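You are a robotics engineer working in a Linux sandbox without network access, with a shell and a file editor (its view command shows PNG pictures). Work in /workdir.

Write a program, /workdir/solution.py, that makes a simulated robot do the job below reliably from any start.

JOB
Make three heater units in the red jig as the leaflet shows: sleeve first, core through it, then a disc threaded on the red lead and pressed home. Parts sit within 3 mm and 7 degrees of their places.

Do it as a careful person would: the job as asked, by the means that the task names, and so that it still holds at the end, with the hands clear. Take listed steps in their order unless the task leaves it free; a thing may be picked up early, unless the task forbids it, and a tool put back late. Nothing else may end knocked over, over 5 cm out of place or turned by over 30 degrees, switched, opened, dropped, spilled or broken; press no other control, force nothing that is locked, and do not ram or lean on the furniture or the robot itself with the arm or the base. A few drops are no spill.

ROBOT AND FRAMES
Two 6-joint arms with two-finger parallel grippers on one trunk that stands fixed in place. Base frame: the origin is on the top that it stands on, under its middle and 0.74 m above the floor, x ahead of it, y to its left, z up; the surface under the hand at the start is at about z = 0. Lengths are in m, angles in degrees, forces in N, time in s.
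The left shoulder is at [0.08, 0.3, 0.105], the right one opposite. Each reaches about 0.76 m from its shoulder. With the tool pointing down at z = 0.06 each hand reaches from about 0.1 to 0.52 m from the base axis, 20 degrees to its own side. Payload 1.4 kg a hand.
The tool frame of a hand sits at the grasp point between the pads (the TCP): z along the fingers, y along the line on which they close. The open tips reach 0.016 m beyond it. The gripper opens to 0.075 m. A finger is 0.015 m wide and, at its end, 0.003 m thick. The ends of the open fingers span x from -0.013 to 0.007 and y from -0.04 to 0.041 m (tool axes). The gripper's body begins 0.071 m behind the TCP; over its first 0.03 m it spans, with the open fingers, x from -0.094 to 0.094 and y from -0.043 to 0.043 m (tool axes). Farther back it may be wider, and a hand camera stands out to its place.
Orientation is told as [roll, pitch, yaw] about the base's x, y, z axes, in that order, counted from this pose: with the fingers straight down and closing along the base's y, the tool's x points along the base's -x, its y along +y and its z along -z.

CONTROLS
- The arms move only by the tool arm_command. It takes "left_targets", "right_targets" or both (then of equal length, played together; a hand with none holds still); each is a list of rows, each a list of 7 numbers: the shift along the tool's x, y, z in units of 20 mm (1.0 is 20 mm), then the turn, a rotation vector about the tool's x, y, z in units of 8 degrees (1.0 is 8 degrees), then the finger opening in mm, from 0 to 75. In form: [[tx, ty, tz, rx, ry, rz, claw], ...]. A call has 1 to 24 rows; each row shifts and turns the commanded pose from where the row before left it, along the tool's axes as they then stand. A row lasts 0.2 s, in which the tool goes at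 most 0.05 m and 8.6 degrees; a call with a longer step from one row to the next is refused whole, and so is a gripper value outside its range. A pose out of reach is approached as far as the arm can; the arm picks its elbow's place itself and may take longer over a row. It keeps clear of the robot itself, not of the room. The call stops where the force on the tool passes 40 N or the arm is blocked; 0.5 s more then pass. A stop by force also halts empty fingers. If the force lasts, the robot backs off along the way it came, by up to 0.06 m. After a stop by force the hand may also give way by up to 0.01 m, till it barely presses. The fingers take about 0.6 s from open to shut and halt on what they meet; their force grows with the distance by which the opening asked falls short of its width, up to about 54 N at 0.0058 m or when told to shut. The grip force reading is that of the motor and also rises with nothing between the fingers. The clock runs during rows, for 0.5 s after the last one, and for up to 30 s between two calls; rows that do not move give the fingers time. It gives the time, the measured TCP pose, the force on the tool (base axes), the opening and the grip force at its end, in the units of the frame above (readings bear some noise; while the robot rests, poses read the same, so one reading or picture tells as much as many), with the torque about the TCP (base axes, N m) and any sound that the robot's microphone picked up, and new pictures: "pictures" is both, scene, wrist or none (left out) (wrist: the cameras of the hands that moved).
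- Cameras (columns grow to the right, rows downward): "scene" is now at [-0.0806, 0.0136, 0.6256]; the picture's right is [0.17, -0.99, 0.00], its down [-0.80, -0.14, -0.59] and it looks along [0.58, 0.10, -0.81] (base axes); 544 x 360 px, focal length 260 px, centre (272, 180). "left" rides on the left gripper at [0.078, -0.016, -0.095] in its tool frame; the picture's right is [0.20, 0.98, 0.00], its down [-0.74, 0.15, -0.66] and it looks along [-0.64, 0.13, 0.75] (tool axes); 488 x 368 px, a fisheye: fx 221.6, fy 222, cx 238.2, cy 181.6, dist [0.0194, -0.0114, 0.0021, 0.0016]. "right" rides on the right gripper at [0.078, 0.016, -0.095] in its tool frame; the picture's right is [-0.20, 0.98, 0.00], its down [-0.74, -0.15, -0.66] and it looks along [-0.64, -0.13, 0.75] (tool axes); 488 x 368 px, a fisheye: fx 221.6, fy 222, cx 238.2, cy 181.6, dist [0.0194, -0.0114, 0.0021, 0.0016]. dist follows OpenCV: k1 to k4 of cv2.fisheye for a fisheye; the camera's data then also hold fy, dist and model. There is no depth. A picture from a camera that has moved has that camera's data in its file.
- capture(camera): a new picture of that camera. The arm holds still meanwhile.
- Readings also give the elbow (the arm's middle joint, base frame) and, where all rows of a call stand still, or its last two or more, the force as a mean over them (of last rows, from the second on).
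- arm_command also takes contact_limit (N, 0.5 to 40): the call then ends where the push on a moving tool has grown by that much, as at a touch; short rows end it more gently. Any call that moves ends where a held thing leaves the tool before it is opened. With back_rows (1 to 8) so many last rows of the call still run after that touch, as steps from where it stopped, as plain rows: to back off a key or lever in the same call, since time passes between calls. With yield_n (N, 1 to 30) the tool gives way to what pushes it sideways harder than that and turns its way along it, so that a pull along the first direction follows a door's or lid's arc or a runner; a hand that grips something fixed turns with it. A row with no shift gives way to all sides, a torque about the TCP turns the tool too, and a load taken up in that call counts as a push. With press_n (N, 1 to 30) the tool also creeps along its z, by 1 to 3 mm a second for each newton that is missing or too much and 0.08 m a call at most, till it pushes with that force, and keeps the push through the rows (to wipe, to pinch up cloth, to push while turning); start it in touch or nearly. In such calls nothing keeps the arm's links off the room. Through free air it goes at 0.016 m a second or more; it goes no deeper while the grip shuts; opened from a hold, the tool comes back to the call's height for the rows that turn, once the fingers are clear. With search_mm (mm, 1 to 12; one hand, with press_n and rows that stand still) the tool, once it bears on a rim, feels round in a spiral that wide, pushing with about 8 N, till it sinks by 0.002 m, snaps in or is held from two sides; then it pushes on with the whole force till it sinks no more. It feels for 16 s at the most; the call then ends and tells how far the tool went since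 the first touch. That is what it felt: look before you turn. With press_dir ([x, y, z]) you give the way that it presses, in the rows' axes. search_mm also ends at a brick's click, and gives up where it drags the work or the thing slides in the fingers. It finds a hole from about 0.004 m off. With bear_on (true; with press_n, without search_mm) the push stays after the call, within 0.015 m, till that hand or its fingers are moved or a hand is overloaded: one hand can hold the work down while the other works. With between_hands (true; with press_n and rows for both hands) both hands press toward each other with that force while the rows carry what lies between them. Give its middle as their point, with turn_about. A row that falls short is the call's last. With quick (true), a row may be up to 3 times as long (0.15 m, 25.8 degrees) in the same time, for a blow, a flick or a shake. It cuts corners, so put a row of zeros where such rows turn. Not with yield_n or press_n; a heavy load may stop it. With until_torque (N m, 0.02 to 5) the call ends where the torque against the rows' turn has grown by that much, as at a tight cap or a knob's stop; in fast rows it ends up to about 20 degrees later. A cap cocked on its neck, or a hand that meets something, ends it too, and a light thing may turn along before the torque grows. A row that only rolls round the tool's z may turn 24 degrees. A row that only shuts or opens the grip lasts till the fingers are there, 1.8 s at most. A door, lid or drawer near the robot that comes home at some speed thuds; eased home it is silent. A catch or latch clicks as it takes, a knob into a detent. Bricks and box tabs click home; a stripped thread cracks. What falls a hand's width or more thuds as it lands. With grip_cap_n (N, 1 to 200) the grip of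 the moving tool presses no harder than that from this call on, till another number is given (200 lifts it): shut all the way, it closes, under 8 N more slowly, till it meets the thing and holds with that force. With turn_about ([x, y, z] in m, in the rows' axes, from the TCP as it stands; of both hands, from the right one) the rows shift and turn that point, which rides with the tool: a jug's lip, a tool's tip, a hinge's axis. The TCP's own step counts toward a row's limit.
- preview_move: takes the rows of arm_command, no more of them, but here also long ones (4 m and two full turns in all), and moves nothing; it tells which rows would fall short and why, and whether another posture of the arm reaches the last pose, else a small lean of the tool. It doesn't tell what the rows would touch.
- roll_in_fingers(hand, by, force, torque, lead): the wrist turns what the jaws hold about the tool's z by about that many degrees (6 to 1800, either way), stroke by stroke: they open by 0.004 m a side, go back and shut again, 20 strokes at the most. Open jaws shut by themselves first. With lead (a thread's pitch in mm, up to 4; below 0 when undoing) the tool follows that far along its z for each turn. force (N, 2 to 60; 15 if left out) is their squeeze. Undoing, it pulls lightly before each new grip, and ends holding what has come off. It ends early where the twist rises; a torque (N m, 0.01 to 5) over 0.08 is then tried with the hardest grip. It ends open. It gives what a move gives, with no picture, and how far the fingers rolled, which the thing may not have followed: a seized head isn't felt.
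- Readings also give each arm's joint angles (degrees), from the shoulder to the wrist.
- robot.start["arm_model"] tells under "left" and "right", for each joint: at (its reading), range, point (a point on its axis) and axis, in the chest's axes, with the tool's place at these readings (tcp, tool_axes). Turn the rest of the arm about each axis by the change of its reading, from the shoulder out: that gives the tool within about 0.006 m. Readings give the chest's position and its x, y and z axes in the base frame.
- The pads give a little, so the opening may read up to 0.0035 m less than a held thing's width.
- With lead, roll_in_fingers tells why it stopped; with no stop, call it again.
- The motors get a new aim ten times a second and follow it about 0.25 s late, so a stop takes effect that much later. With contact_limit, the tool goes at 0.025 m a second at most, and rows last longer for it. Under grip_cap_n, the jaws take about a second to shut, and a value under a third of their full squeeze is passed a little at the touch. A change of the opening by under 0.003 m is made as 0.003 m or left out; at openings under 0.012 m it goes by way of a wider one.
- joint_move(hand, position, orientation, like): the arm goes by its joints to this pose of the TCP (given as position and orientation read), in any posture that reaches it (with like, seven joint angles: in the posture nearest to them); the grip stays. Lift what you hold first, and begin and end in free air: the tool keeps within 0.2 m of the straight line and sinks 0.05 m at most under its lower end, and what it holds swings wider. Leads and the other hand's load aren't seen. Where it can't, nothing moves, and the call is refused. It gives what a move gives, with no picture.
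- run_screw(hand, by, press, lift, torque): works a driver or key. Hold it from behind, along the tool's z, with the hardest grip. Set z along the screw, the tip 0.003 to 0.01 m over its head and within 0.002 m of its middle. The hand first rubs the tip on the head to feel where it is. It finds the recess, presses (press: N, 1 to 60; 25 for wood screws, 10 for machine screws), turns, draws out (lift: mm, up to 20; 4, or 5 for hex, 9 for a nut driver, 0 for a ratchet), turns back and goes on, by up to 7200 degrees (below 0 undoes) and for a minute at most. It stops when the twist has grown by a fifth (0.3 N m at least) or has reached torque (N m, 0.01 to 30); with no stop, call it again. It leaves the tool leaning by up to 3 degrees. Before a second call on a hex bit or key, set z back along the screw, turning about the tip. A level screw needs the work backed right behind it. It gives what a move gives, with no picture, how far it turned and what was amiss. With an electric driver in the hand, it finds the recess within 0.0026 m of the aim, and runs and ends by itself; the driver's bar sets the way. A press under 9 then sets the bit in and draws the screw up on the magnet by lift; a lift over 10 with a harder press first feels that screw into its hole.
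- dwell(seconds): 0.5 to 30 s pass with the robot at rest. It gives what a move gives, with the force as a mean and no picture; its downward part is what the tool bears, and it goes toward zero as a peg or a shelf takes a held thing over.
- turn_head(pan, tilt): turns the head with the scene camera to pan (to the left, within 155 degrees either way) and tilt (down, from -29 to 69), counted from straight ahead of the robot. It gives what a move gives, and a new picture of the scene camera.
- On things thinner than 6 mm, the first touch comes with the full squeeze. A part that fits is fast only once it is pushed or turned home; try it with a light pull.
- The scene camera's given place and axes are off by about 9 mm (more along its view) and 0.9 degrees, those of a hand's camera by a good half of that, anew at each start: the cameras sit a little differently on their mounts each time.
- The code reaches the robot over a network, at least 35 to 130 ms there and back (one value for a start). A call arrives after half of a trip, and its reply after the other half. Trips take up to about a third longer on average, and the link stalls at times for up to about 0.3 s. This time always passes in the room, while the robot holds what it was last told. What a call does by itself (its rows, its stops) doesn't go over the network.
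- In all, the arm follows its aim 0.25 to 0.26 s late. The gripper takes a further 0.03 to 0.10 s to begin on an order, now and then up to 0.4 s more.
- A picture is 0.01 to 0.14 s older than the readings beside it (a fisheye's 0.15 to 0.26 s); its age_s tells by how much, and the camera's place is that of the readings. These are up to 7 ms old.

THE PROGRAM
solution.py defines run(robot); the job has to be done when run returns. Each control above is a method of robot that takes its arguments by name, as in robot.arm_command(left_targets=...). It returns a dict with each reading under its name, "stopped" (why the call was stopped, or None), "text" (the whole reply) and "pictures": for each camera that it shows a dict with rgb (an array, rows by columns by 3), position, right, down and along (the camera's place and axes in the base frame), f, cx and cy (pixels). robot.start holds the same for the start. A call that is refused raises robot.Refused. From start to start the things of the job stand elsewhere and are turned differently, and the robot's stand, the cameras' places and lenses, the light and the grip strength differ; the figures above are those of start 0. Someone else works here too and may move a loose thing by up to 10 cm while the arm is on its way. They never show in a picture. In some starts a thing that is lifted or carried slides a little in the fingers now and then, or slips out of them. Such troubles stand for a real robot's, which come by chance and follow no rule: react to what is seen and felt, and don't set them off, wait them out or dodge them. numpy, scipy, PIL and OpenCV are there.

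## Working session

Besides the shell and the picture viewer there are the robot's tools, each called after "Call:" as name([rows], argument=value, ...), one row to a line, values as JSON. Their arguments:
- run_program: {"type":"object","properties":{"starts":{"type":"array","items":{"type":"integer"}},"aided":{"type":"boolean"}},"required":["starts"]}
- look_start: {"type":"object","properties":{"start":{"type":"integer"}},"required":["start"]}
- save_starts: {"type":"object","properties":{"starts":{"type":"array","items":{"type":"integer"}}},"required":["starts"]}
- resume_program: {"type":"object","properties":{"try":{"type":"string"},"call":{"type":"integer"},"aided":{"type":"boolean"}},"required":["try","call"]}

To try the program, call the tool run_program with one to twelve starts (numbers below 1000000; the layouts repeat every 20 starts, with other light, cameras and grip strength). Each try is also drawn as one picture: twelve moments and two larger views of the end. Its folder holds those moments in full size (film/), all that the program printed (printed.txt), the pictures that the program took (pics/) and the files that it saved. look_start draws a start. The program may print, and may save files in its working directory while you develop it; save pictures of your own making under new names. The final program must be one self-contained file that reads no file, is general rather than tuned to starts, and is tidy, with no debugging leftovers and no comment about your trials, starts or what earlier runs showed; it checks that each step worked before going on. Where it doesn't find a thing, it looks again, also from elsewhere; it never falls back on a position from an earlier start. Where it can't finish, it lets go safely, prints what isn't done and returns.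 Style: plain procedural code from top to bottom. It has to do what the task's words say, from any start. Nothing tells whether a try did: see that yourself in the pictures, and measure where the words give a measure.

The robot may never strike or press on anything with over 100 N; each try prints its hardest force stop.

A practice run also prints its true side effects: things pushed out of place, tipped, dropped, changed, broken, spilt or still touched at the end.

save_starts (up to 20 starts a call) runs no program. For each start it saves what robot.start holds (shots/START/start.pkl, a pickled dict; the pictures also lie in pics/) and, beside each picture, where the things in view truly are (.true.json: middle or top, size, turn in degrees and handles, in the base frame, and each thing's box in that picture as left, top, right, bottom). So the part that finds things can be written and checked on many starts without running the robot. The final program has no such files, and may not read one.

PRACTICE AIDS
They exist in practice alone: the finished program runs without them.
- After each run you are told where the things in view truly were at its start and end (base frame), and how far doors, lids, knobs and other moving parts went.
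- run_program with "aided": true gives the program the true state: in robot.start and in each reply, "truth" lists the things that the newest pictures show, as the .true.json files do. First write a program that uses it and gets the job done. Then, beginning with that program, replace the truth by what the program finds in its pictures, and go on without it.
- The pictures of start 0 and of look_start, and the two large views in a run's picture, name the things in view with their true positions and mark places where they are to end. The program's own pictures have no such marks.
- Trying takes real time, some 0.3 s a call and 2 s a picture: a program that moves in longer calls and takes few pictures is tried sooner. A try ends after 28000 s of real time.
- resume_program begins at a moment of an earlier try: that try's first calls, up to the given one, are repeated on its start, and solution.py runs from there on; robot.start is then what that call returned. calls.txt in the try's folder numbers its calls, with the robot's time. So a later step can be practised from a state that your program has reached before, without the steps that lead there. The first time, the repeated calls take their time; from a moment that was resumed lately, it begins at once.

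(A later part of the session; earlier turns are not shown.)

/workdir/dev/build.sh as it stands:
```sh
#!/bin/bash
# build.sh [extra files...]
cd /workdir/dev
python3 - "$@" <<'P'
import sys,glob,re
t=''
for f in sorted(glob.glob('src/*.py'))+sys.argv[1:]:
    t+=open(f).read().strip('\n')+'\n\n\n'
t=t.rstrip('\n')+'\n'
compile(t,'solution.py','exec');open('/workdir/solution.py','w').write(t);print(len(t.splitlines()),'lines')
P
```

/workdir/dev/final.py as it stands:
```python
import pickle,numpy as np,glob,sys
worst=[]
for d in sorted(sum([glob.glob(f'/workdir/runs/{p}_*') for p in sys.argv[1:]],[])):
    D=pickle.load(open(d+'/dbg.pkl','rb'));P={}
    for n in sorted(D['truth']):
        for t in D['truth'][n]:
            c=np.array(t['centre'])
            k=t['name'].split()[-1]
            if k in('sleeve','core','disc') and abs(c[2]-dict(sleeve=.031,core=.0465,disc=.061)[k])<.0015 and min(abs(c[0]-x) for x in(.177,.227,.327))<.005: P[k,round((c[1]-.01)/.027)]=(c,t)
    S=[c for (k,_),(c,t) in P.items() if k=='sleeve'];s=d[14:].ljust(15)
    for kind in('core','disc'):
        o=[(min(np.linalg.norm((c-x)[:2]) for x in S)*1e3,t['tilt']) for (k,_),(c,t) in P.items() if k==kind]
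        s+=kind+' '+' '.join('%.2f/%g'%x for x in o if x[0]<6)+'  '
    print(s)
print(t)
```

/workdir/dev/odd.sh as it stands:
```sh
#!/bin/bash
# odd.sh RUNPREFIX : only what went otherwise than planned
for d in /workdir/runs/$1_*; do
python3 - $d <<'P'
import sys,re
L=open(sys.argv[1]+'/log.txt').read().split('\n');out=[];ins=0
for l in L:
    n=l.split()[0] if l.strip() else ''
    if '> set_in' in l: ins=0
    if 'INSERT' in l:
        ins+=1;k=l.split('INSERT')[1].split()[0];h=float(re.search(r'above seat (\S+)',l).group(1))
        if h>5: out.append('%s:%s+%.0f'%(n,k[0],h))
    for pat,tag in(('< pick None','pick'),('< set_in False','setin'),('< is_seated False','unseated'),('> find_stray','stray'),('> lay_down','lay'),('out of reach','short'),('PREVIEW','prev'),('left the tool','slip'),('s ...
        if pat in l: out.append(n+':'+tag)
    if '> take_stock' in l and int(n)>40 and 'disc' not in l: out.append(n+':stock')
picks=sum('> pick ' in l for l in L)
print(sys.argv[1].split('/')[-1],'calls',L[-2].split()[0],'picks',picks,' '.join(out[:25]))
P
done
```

```bash
cd /workdir/dev; md5sum ../solution.py; cp ../solution.py /workdir/dev/final_029.py; ./build.sh debug.py
```

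```text
573c0de8ac8d121a3d544b68016e2d12  ../solution.py
1741 lines
```

Call:
run_program(starts=[4306,6006,6113,6218,6316,6417,6505,6615,6701,6804,6912,7003], aided=true)

```text
start 4306: the program ran to its end; ended at 636 s after 629 calls; force stops 0; side effects: none; picture: runs/031_start4306/film.png
truly, at the start (base frame, m): large sleeve middle [0.251, -0.16, 0.019], turned -86.0 degrees; large core middle [0.521, -0.154, 0.047], turned -117.0 degrees; large sleeve middle [0.254, -0.212, 0.019], turned -86.0 degrees; large core middle [0.502, -0.202, 0.047], turned -108.0 degrees; large sleeve middle [0.257, -0.264, 0.019], turned -86.0 degrees; large disc middle [0.288, 0.208, 0.008], turned -66.0 degrees; large disc middle [0.348, 0.172, 0.008], turned -66.0 degrees; large disc middle [0.377, 0.237, 0.008], turned -66.0 degrees; shallow disc tray middle [0.341, 0.201, 0.008], turned -64.0 degrees; core holder middle [0.502, -0.203, 0.013], turned -110.0 degrees; sleeve holder middle [0.254, -0.212, 0.008], turned -86.0 degrees; small carton middle [0.697, 0.4, 0.05], turned -86.0 degrees; small carton middle [0.707, -0.42, 0.04], turned -93.0 degrees; leaflet middle [0.673, -0.035, 0.133], turned -92.0 degrees
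truly, at the end (base frame, m): large sleeve middle [0.327, -0.02, 0.031], turned -90.0 degrees; large core middle [0.326, -0.021, 0.046], turned -90.0 degrees; large sleeve middle [0.327, 0.035, 0.031], turned -88.0 degrees; large core middle [0.328, 0.034, 0.047], turned -89.0 degrees; large sleeve middle [0.327, -0.075, 0.031], turned -80.0 degrees; large core middle [0.326, -0.073, 0.046], turned -80.0 degrees; large disc middle [0.326, -0.073, 0.061], turned -45.0 degrees; large disc middle [0.329, 0.034, 0.061], turned -63.0 degrees; large disc middle [0.325, -0.021, 0.061], turned -63.0 degrees; sleeve holder middle [0.254, -0.213, 0.008], turned -86.0 degrees; shallow disc tray middle [0.341, 0.201, 0.008], turned -64.0 degrees; core holder middle [0.503, -0.202, 0.013], turned -110.0 degrees; small carton middle [0.697, 0.4, 0.05], turned -86.0 degrees; small carton middle [0.707, -0.42, 0.04], turned -93.0 degrees
Unit 1 is done.
Unit 2 is done.
Unit 3 is done.
calls 583 time 636.1 cpu 37

start 6006: the program ran to its end; ended at 630 s after 633 calls; force stops 0; side effects: none; picture: runs/031_start6006/film.png
truly, at the start (base frame, m): large core middle [0.521, -0.154, 0.047], turned -117.0 degrees; large sleeve middle [0.254, -0.212, 0.019], turned -86.0 degrees; large sleeve middle [0.257, -0.264, 0.019], turned -86.0 degrees; large core middle [0.486, -0.251, 0.047], turned -99.0 degrees; large disc middle [0.288, 0.208, 0.008], turned -66.0 degrees; large disc middle [0.348, 0.172, 0.008], turned -66.0 degrees; large disc middle [0.377, 0.237, 0.008], turned -66.0 degrees; shallow disc tray middle [0.341, 0.201, 0.008], turned -64.0 degrees; core holder middle [0.502, -0.203, 0.013], turned -110.0 degrees; sleeve holder middle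 [0.254, -0.212, 0.008], turned -86.0 degrees; small carton middle [0.697, 0.4, 0.05], turned -86.0 degrees; small carton middle [0.707, -0.42, 0.04], turned -93.0 degrees; leaflet middle [0.673, -0.035, 0.133], turned -92.0 degrees
truly, at the end (base frame, m): large sleeve middle [0.327, -0.02, 0.031], turned -90.0 degrees; large core middle [0.327, -0.019, 0.046], turned -90.0 degrees; large sleeve middle [0.327, 0.035, 0.031], turned -90.0 degrees; large core middle [0.327, -0.073, 0.046], turned -90.0 degrees; large sleeve middle [0.327, -0.075, 0.031], turned -81.0 degrees; large core middle [0.326, 0.036, 0.046], turned -90.0 degrees; large disc middle [0.325, 0.037, 0.061], turned -64.0 degrees; large disc middle [0.326, -0.073, 0.061], turned -45.0 degrees; large disc middle [0.328, -0.018, 0.061], turned -63.0 degrees; sleeve holder middle [0.254, -0.211, 0.008], turned -87.0 degrees; shallow disc tray middle [0.341, 0.201, 0.008], turned -64.0 degrees; core holder middle [0.502, -0.203, 0.013], turned -110.0 degrees; small carton middle [0.697, 0.4, 0.05], turned -86.0 degrees; small carton middle [0.707, -0.42, 0.04], turned -93.0 degrees
Unit 1 is done.
Unit 2 is done.
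Unit 3 is done.
calls 587 time 630.2 cpu 37

start 6113: the program ran to its end; ended at 623 s after 629 calls; force stops 0; side effects: none; picture: runs/031_start6113/film.png
truly, at the start (base frame, m): large core middle [0.518, -0.146, 0.047], turned -94.0 degrees; large core middle [0.522, -0.25, 0.047], turned -76.0 degrees; large disc middle [0.36, 0.279, 0.008], turned -95.0 degrees; large disc middle [0.395, 0.217, 0.008], turned -95.0 degrees; large disc middle [0.451, 0.261, 0.008], turned -95.0 degrees; shallow disc tray middle [0.402, 0.247, 0.008], turned -93.0 degrees; core holder middle [0.519, -0.198, 0.013], turned -87.0 degrees; sleeve holder middle [0.202, -0.148, 0.008], turned -69.0 degrees; small carton middle [0.697, 0.4, 0.05], turned -86.0 degrees; small carton middle [0.707, -0.42, 0.04], turned -93.0 degrees; leaflet middle [0.665, -0.02, 0.133], turned -89.0 degrees
truly, at the end (base frame, m): large sleeve middle [0.327, 0.035, 0.031], turned -90.0 degrees; large core middle [0.328, 0.035, 0.047], turned -90.0 degrees; large sleeve middle [0.327, -0.02, 0.031], turned -90.0 degrees; large core middle [0.328, -0.075, 0.047], turned -90.0 degrees; large sleeve middle [0.327, -0.075, 0.031], turned -90.0 degrees; large core middle [0.326, -0.019, 0.046], turned -90.0 degrees; large disc middle [0.329, 0.034, 0.061], turned -107.0 degrees; large disc middle [0.325, -0.018, 0.061], turned -87.0 degrees; large disc middle [0.328, -0.075, 0.061], turned -85.0 degrees; shallow disc tray middle [0.402, 0.247, 0.008], turned -93.0 degrees; sleeve holder middle [0.202, -0.148, 0.008], turned -69.0 degrees; core holder middle [0.519, -0.198, 0.013], turned -87.0 degrees; small carton middle [0.697, 0.4, 0.05], turned -86.0 degrees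; small carton middle [0.707, -0.42, 0.04], turned -93.0 degrees
Unit 1 is done.
Unit 2 is done.
Unit 3 is done.
calls 583 time 623.4 cpu 37

start 6218: the program ran to its end; ended at 659 s after 669 calls; force stops 0; side effects: none; picture: runs/031_start6218/film.png
truly, at the start (base frame, m): large core middle [0.52, -0.024, 0.047], turned -123.0 degrees; large core middle [0.496, -0.069, 0.047], turned -114.0 degrees; large core middle [0.475, -0.117, 0.047], turned -105.0 degrees; large disc middle [0.209, 0.463, 0.008], turned -75.0 degrees; large disc middle [0.263, 0.417, 0.008], turned -75.0 degrees; shallow disc tray middle [0.26, 0.448, 0.008], turned -73.0 degrees; core holder middle [0.496, -0.07, 0.013], turned -116.0 degrees; small carton middle [0.707, -0.22, 0.04], turned -93.0 degrees; sleeve holder middle [0.213, -0.01, 0.008], turned -118.0 degrees
truly, at the end (base frame, m): large sleeve middle [0.327, 0.18, 0.031], turned -88.0 degrees; large core middle [0.328, 0.125, 0.047], turned -91.0 degrees; large sleeve middle [0.327, 0.235, 0.031], turned -88.0 degrees; large core middle [0.326, 0.18, 0.046], turned -90.0 degrees; large sleeve middle [0.327, 0.125, 0.031], turned -75.0 degrees; large core middle [0.328, 0.234, 0.047], turned -88.0 degrees; large disc middle [0.329, 0.234, 0.061], turned -97.0 degrees; large disc middle [0.325, 0.179, 0.061], turned -106.0 degrees; large disc middle [0.329, 0.125, 0.061], turned -116.0 degrees; shallow disc tray middle [0.26, 0.448, 0.008], turned -73.0 degrees; yellow tray middle [0.277, -0.735, 0.013], turned -90.0 degrees; leaflet middle [0.635, 0.268, 0.133], turned -81.0 degrees
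Unit 1 is done.
Unit 2 is done.
Unit 3 is done.
calls 623 time 658.7 cpu 39

start 6316: the program ran to its end; ended at 660 s after 684 calls; force stops 0; side effects: none; picture: runs/031_start6316/film.png
truly, at the start (base frame, m): large core middle [0.485, -0.107, 0.047], turned -74.0 degrees; large core middle [0.504, -0.156, 0.047], turned -65.0 degrees; large disc middle [0.35, 0.308, 0.008], turned -83.0 degrees; large disc middle [0.397, 0.256, 0.008], turned -83.0 degrees; shallow disc tray middle [0.398, 0.286, 0.008], turned -81.0 degrees; core holder middle [0.505, -0.156, 0.013], turned -67.0 degrees; sleeve holder middle [0.208, -0.115, 0.008], turned -95.0 degrees; small carton middle [0.707, -0.32, 0.04], turned -93.0 degrees; leaflet middle [0.676, 0.08, 0.133], turned -90.0 degrees; small carton middle [0.697, 0.5, 0.05], turned -86.0 degrees
truly, at the end (base frame, m): large sleeve middle [0.327, 0.135, 0.031], turned -78.0 degrees; large core middle [0.328, 0.08, 0.047], turned -80.0 degrees; large sleeve middle [0.327, 0.08, 0.031], turned -79.0 degrees; large core middle [0.328, 0.135, 0.047], turned -78.0 degrees; large sleeve middle [0.327, 0.025, 0.031], turned -79.0 degrees; large core middle [0.327, 0.027, 0.046], turned -80.0 degrees; large disc middle [0.326, 0.027, 0.061], turned -79.0 degrees; large disc middle [0.328, 0.135, 0.061], turned -83.0 degrees; large disc middle [0.329, 0.081, 0.061], turned -80.0 degrees; shallow disc tray middle [0.398, 0.286, 0.008], turned -81.0 degrees; sleeve holder middle [0.208, -0.114, 0.008], turned -96.0 degrees; core holder middle [0.505, -0.156, 0.013], turned -67.0 degrees; small carton middle [0.697, 0.5, 0.05], turned -86.0 degrees; yellow tray middle [0.277, -0.835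, 0.013], turned -90.0 degrees; small carton middle [0.707, -0.32, 0.04], turned -93.0 degrees
Unit 1 is done.
Unit 2 is done.
Unit 3 is done.
calls 636 time 660.0 cpu 37

start 6417: the program ran to its end; ended at 672 s after 704 calls; force stops 0; side effects: none; picture: runs/031_start6417/film.png
truly, at the start (base frame, m): large sleeve middle [0.352, -0.149, 0.019], turned -76.0 degrees; large core middle [0.516, -0.075, 0.047], turned -93.0 degrees; large sleeve middle [0.365, -0.199, 0.019], turned -76.0 degrees; large core middle [0.518, -0.127, 0.047], turned -84.0 degrees; large sleeve middle [0.378, -0.25, 0.019], turned -76.0 degrees; large core middle [0.523, -0.178, 0.047], turned -75.0 degrees; large disc middle [0.341, 0.322, 0.008], turned -94.0 degrees; large disc middle [0.376, 0.261, 0.008], turned -94.0 degrees; large disc middle [0.433, 0.305, 0.008], turned -94.0 degrees; shallow disc tray middle [0.384, 0.29, 0.008], turned -92.0 degrees; sleeve holder middle [0.365, -0.199, 0.008], turned -76.0 degrees; core holder middle [0.519, -0.127, 0.013], turned -86.0 degrees; small carton middle [0.707, -0.32, 0.04], turned -93.0 degrees; leaflet middle [0.674, 0.11, 0.133], turned -90.0 degrees; small carton middle [0.697, 0.5, 0.05], turned -86.0 degrees
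truly, at the end (base frame, m): large sleeve middle [0.327, 0.025, 0.031], turned -75.0 degrees; large core middle [0.328, 0.08, 0.047], turned -80.0 degrees; large sleeve middle [0.327, 0.135, 0.031], turned -79.0 degrees; large core middle [0.326, 0.135, 0.046], turned -79.0 degrees; large sleeve middle [0.327, 0.08, 0.031], turned -75.0 degrees; large core middle [0.329, 0.026, 0.046], turned -75.0 degrees; large disc middle [0.329, 0.08, 0.061], turned -96.0 degrees; large disc middle [0.325, 0.136, 0.061], turned -96.0 degrees; large disc middle [0.329, 0.026, 0.061], turned -97.0 degrees; shallow disc tray middle [0.383, 0.29, 0.008], turned -92.0 degrees; sleeve holder middle [0.365, -0.198, 0.008], turned -76.0 degrees; core holder middle [0.519, -0.127, 0.013], turned -86.0 degrees; small carton middle [0.697, 0.5, 0.05], turned -86.0 degrees; yellow tray middle [0.277, -0.835, 0.013], turned -90.0 degrees; small carton middle [0.707, -0.32, 0.04], turned -93.0 degrees
Unit 1 is done.
Unit 2 is done.
Unit 3 is done.
calls 657 time 671.8 cpu 36

start 6505: the program ran to its end; ended at 694 s after 696 calls; force stops 0; side effects: none; picture: runs/031_start6505/film.png
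truly, at the start (base frame, m): large core middle [0.365, 0.132, 0.047], turned -107.0 degrees; large core middle [0.354, 0.081, 0.047], turned -98.0 degrees; large core middle [0.347, 0.029, 0.047], turned -89.0 degrees; leaflet middle [0.52, 0.219, 0.133], turned -89.0 degrees; small carton middle [0.557, -0.17, 0.04], turned -93.0 degrees; core holder middle [0.355, 0.08, 0.013], turned -100.0 degrees; shallow disc tray middle [0.102, 0.504, 0.008], turned -91.0 degrees; small carton middle [0.547, 0.65, 0.05], turned -86.0 degrees; sleeve holder middle [0.103, 0.012, 0.008], turned -102.0 degrees
truly, at the end (base frame, m): large sleeve middle [0.177, 0.175, 0.031], turned -90.0 degrees; large core middle [0.178, 0.287, 0.046], turned -61.0 degrees; large sleeve middle [0.177, 0.285, 0.031], turned -15.0 degrees; large core middle [0.178, 0.176, 0.046], turned -90.0 degrees; large sleeve middle [0.177, 0.23, 0.031], turned -36.0 degrees; large core middle [0.178, 0.229, 0.047], turned -80.0 degrees; large disc middle [0.179, 0.229, 0.061], turned 166.0 degrees; large disc middle [0.178, 0.287, 0.061], turned -153.0 degrees; large disc middle [0.178, 0.177, 0.061], turned -163.0 degrees; shallow disc tray middle [0.102, 0.504, 0.008], turned -91.0 degrees; yellow tray middle [0.127, -0.685, 0.013], turned -90.0 degrees; small carton middle [0.557, -0.17, 0.04], turned -93.0 degrees; small carton middle [0.547, 0.65, 0.05], turned -86.0 degrees; packet middle [0.177, -0.835, 0.015], turned -76.0 degrees
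Unit 1 is done.
Unit 2 is done.
Unit 3 is done.
calls 650 time 693.5 cpu 41

start 6615: the program ran to its end; ended at 617 s after 633 calls; force stops 0; side effects: none; picture: runs/031_start6615/film.png
truly, at the start (base frame, m): large core middle [0.255, 0.12, 0.047], turned -101.0 degrees; leaflet middle [0.482, 0.179, 0.133], turned -99.0 degrees; small carton middle [0.557, -0.17, 0.04], turned -93.0 degrees; core holder middle [0.25, 0.068, 0.013], turned -94.0 degrees; shallow disc tray middle [0.171, 0.529, 0.008], turned -64.0 degrees; small carton middle [0.547, 0.65, 0.05], turned -86.0 degrees; sleeve holder middle [0.107, -0.012, 0.008], turned -104.0 degrees
truly, at the end (base frame, m): large sleeve middle [0.177, 0.175, 0.031], turned -45.0 degrees; large core middle [0.178, 0.229, 0.046], turned -90.0 degrees; large sleeve middle [0.177, 0.23, 0.031], turned -45.0 degrees; large core middle [0.176, 0.176, 0.046], turned -90.0 degrees; large sleeve middle [0.177, 0.285, 0.031], turned 16.0 degrees; large core middle [0.178, 0.285, 0.047], turned 20.0 degrees; large disc middle [0.179, 0.285, 0.061], turned -123.0 degrees; large disc middle [0.179, 0.229, 0.061], turned -124.0 degrees; large disc middle [0.175, 0.177, 0.061], turned -124.0 degrees; shallow disc tray middle [0.171, 0.529, 0.008], turned -64.0 degrees; yellow tray middle [0.127, -0.685, 0.013], turned -90.0 degrees; small carton middle [0.557, -0.17, 0.04], turned -93.0 degrees; small carton middle [0.547, 0.65, 0.05], turned -86.0 degrees; packet middle [0.177, -0.835, 0.015], turned -76.0 degrees
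Unit 1 is done.
Unit 2 is done.
Unit 3 is done.
calls 586 time 616.9 cpu 37

start 6701: the program ran to its end; ended at 631 s after 659 calls; force stops 0; side effects: none; picture: runs/031_start6701/film.png
truly, at the start (base frame, m): large core middle [0.49, -0.063, 0.047], turned -87.0 degrees; large core middle [0.497, -0.114, 0.047], turned -78.0 degrees; large core middle [0.508, -0.165, 0.047], turned -69.0 degrees; large disc middle [0.28, 0.314, 0.008], turned -72.0 degrees; large disc middle [0.335, 0.271, 0.008], turned -72.0 degrees; large disc middle [0.371, 0.333, 0.008], turned -72.0 degrees; shallow disc tray middle [0.331, 0.301, 0.008], turned -70.0 degrees; core holder middle [0.498, -0.115, 0.013], turned -80.0 degrees; sleeve holder middle [0.2, -0.155, 0.008], turned -87.0 degrees; leaflet middle [0.662, 0.119, 0.133], turned -87.0 degrees; small carton middle [0.707, -0.32, 0.04], turned -93.0 degrees; small carton middle [0.697, 0.5, 0.05], turned -86.0 degrees
truly, at the end (base frame, m): large sleeve middle [0.327, 0.08, 0.031], turned -85.0 degrees; large core middle [0.326, 0.026, 0.046], turned -80.0 degrees; large sleeve middle [0.327, 0.135, 0.031], turned -80.0 degrees; large core middle [0.328, 0.135, 0.047], turned -80.0 degrees; large sleeve middle [0.327, 0.025, 0.031], turned -80.0 degrees; large core middle [0.328, 0.081, 0.046], turned -85.0 degrees; large disc middle [0.325, 0.026, 0.061], turned -78.0 degrees; large disc middle [0.329, 0.135, 0.061], turned -74.0 degrees; large disc middle [0.329, 0.082, 0.061], turned -83.0 degrees; shallow disc tray middle [0.331, 0.301, 0.008], turned -70.0 degrees; sleeve holder middle [0.2, -0.155, 0.008], turned -87.0 degrees; core holder middle [0.498, -0.115, 0.013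], turned -80.0 degrees; small carton middle [0.697, 0.5, 0.05], turned -86.0 degrees; yellow tray middle [0.277, -0.835, 0.013], turned -90.0 degrees; small carton middle [0.707, -0.32, 0.04], turned -93.0 degrees
Unit 1 is done.
Unit 2 is done.
Unit 3 is done.
calls 613 time 630.7 cpu 38

start 6804: the program ran to its end; ended at 611 s after 635 calls; force stops 0; side effects: none; picture: runs/031_start6804/film.png
truly, at the start (base frame, m): large core middle [0.494, -0.065, 0.047], turned -105.0 degrees; large core middle [0.484, -0.116, 0.047], turned -96.0 degrees; large core middle [0.478, -0.167, 0.047], turned -87.0 degrees; large disc middle [0.225, 0.36, 0.008], turned -56.0 degrees; large disc middle [0.29, 0.334, 0.008], turned -56.0 degrees; large disc middle [0.307, 0.403, 0.008], turned -56.0 degrees; shallow disc tray middle [0.278, 0.362, 0.008], turned -54.0 degrees; core holder middle [0.485, -0.117, 0.013], turned -98.0 degrees; leaflet middle [0.656, 0.143, 0.133], turned -86.0 degrees; small carton middle [0.707, -0.32, 0.04], turned -93.0 degrees; sleeve holder middle [0.179, -0.059, 0.008], turned -54.0 degrees; small carton middle [0.697, 0.5, 0.05], turned -86.0 degrees
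truly, at the end (base frame, m): large sleeve middle [0.327, 0.135, 0.031], turned -79.0 degrees; large core middle [0.329, 0.081, 0.046], turned -75.0 degrees; large sleeve middle [0.327, 0.08, 0.031], turned -75.0 degrees; large core middle [0.327, 0.133, 0.046], turned -80.0 degrees; large sleeve middle [0.327, 0.025, 0.031], turned -80.0 degrees; large core middle [0.328, 0.026, 0.046], turned -80.0 degrees; large disc middle [0.329, 0.081, 0.061], turned -96.0 degrees; large disc middle [0.329, 0.026, 0.061], turned -67.0 degrees; large disc middle [0.327, 0.133, 0.061], turned -86.0 degrees; shallow disc tray middle [0.278, 0.362, 0.008], turned -54.0 degrees; core holder middle [0.485, -0.117, 0.013], turned -98.0 degrees; sleeve holder middle [0.18, -0.06, 0.008], turned -54.0 degrees; small carton middle [0.697, 0.5, 0.05], turned -86.0 degrees; yellow tray middle [0.277, -0.835, 0.013], turned -90.0 degrees; small carton middle [0.707, -0.32, 0.04], turned -93.0 degrees
Unit 1 is done.
Unit 2 is done.
Unit 3 is done.
calls 589 time 610.9 cpu 37

start 6912: the program ran to its end; ended at 623 s after 621 calls; force stops 0; side effects: none; picture: runs/031_start6912/film.png
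truly, at the start (base frame, m): large core middle [0.414, -0.241, 0.047], turned -109.0 degrees; large sleeve middle [0.252, -0.217, 0.019], turned -66.0 degrees; large core middle [0.402, -0.291, 0.047], turned -100.0 degrees; large sleeve middle [0.273, -0.264, 0.019], turned -66.0 degrees; large core middle [0.393, -0.342, 0.047], turned -91.0 degrees; large disc middle [0.313, 0.25, 0.008], turned -114.0 degrees; large disc middle [0.326, 0.181, 0.008], turned -114.0 degrees; large disc middle [0.394, 0.204, 0.008], turned -114.0 degrees; core holder middle [0.403, -0.292, 0.013], turned -102.0 degrees; shallow disc tray middle [0.343, 0.207, 0.008], turned -112.0 degrees; sleeve holder middle [0.252, -0.217, 0.008], turned -66.0 degrees; small carton middle [0.697, 0.4, 0.05], turned -86.0 degrees; small carton middle [0.707, -0.42, 0.04], turned -93.0 degrees; leaflet middle [0.643, 0.013, 0.133], turned -97.0 degrees
truly, at the end (base frame, m): large sleeve middle [0.327, 0.035, 0.031], turned -90.0 degrees; large core middle [0.328, 0.035, 0.047], turned -90.0 degrees; large sleeve middle [0.327, -0.075, 0.031], turned -90.0 degrees; large core middle [0.327, -0.074, 0.046], turned -90.0 degrees; large sleeve middle [0.327, -0.02, 0.031], turned -90.0 degrees; large core middle [0.328, -0.019, 0.046], turned -91.0 degrees; large disc middle [0.328, 0.034, 0.061], turned -125.0 degrees; large disc middle [0.328, -0.018, 0.061], turned -93.0 degrees; large disc middle [0.327, -0.073, 0.061], turned -95.0 degrees; core holder middle [0.403, -0.292, 0.013], turned -102.0 degrees; sleeve holder middle [0.252, -0.217, 0.008], turned -66.0 degrees; shallow disc tray middle [0.343, 0.207, 0.008], turned -112.0 degrees; small carton middle [0.697, 0.4, 0.05],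 turned -86.0 degrees; small carton middle [0.707, -0.42, 0.04], turned -93.0 degrees
Unit 1 is done.
Unit 2 is done.
Unit 3 is done.
calls 575 time 622.8 cpu 36

start 7003: the program ran to its end; ended at 613 s after 607 calls; force stops 0; side effects: none; picture: runs/031_start7003/film.png
truly, at the start (base frame, m): large core middle [0.375, 0.111, 0.047], turned -122.0 degrees; large core middle [0.351, 0.065, 0.047], turned -113.0 degrees; large core middle [0.331, 0.017, 0.047], turned -104.0 degrees; large disc middle [0.236, 0.41, 0.008], turned -117.0 degrees; large disc middle [0.244, 0.34, 0.008], turned -117.0 degrees; large disc middle [0.314, 0.359, 0.008], turned -117.0 degrees; shallow disc tray middle [0.263, 0.365, 0.008], turned -115.0 degrees; leaflet middle [0.531, 0.153, 0.133], turned -89.0 degrees; small carton middle [0.557, -0.22, 0.04], turned -93.0 degrees; core holder middle [0.352, 0.064, 0.013], turned -115.0 degrees; small carton middle [0.547, 0.6, 0.05], turned -86.0 degrees; sleeve holder middle [0.098, -0.108, 0.008], turned -86.0 degrees
truly, at the end (base frame, m): large sleeve middle [0.177, 0.235, 0.031], turned -89.0 degrees; large core middle [0.178, 0.125, 0.046], turned -90.0 degrees; large sleeve middle [0.177, 0.125, 0.031], turned 45.0 degrees; large core middle [0.178, 0.18, 0.047], turned -90.0 degrees; large sleeve middle [0.177, 0.18, 0.031], turned -87.0 degrees; large core middle [0.178, 0.235, 0.047], turned -91.0 degrees; large disc middle [0.178, 0.235, 0.061], turned -147.0 degrees; large disc middle [0.179, 0.125, 0.061], turned -136.0 degrees; large disc middle [0.179, 0.18, 0.061], turned -127.0 degrees; shallow disc tray middle [0.263, 0.365, 0.008], turned -115.0 degrees; small carton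 middle [0.557, -0.22, 0.04], turned -93.0 degrees; yellow tray middle [0.127, -0.735, 0.013], turned -90.0 degrees; small carton middle [0.547, 0.6, 0.05], turned -86.0 degrees; sleeve holder middle [0.098, -0.107, 0.008], turned -86.0 degrees
Unit 1 is done.
Unit 2 is done.
Unit 3 is done.
calls 561 time 612.8 cpu 36
```

```bash
cd /workdir/dev; ./build.sh; md5sum ../solution.py; ./odd.sh 031; python3 final.py 031 | cut -c1-150
```

```text
1623 lines
573c0de8ac8d121a3d544b68016e2d12  ../solution.py
031_start4306 calls 583 picks 9 
031_start6006 calls 587 picks 9 
031_start6113 calls 583 picks 9 
031_start6218 calls 623 picks 9 
031_start6316 calls 636 picks 9 
031_start6417 calls 657 picks 9 
031_start6505 calls 650 picks 9 255:c+41
031_start6615 calls 586 picks 9 72:s+9 550:d+32
031_start6701 calls 613 picks 9 
031_start6804 calls 589 picks 9 
031_start6912 calls 575 picks 9 
031_start7003 calls 561 picks 9 
031_start4306  core 1.41/3 1.41/2 2.24/3  disc 2.24/3 2.24/3 2.24/2  
031_start6006  core 2.00/3 1.00/3 1.41/4  disc 2.24/3 2.24/3 2.83/4  
031_start6113  core 1.00/1 1.41/3 1.00/2  disc 1.00/1 2.83/3 2.24/2  
031_start6218  core 1.41/2 1.00/3 1.00/2  disc 2.24/2 2.00/2 2.24/3  
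031_start6316  core 1.00/1 1.00/2 2.00/3  disc 2.24/3 2.24/2 1.00/1  
031_start6417  core 1.00/3 1.00/2 2.24/3  disc 2.00/2 2.24/3 2.24/3  
031_start6505  core 2.24/3 1.41/2 1.41/3  disc 2.24/3 2.24/3 2.24/2  
031_start6615  core 1.00/2 1.41/3 1.41/3  disc 2.00/2 2.83/3 2.24/3  
031_start6701  core 1.00/2 1.41/3 1.41/3  disc 2.24/3 2.83/3 2.00/2  
031_start6804  core 2.00/3 2.24/3 1.41/3  disc 2.24/3 2.00/2 2.24/3 2.00/3  
031_start6912  core 1.00/3 1.41/3 1.00/1  disc 2.00/3 2.24/3 1.41/1  
031_start7003  core 1.00/2 1.00/1 1.00/3  disc 2.00/3 2.00/2 1.00/1  
{'name': 'sleeve holder', 'centre': [0.098, -0.107, 0.008], 'size': [0.16, 0.048, 0.016], 'yaw': -86.0, 'tilt': 0, 'foot_top_z': [0.0, 0.016]}
```

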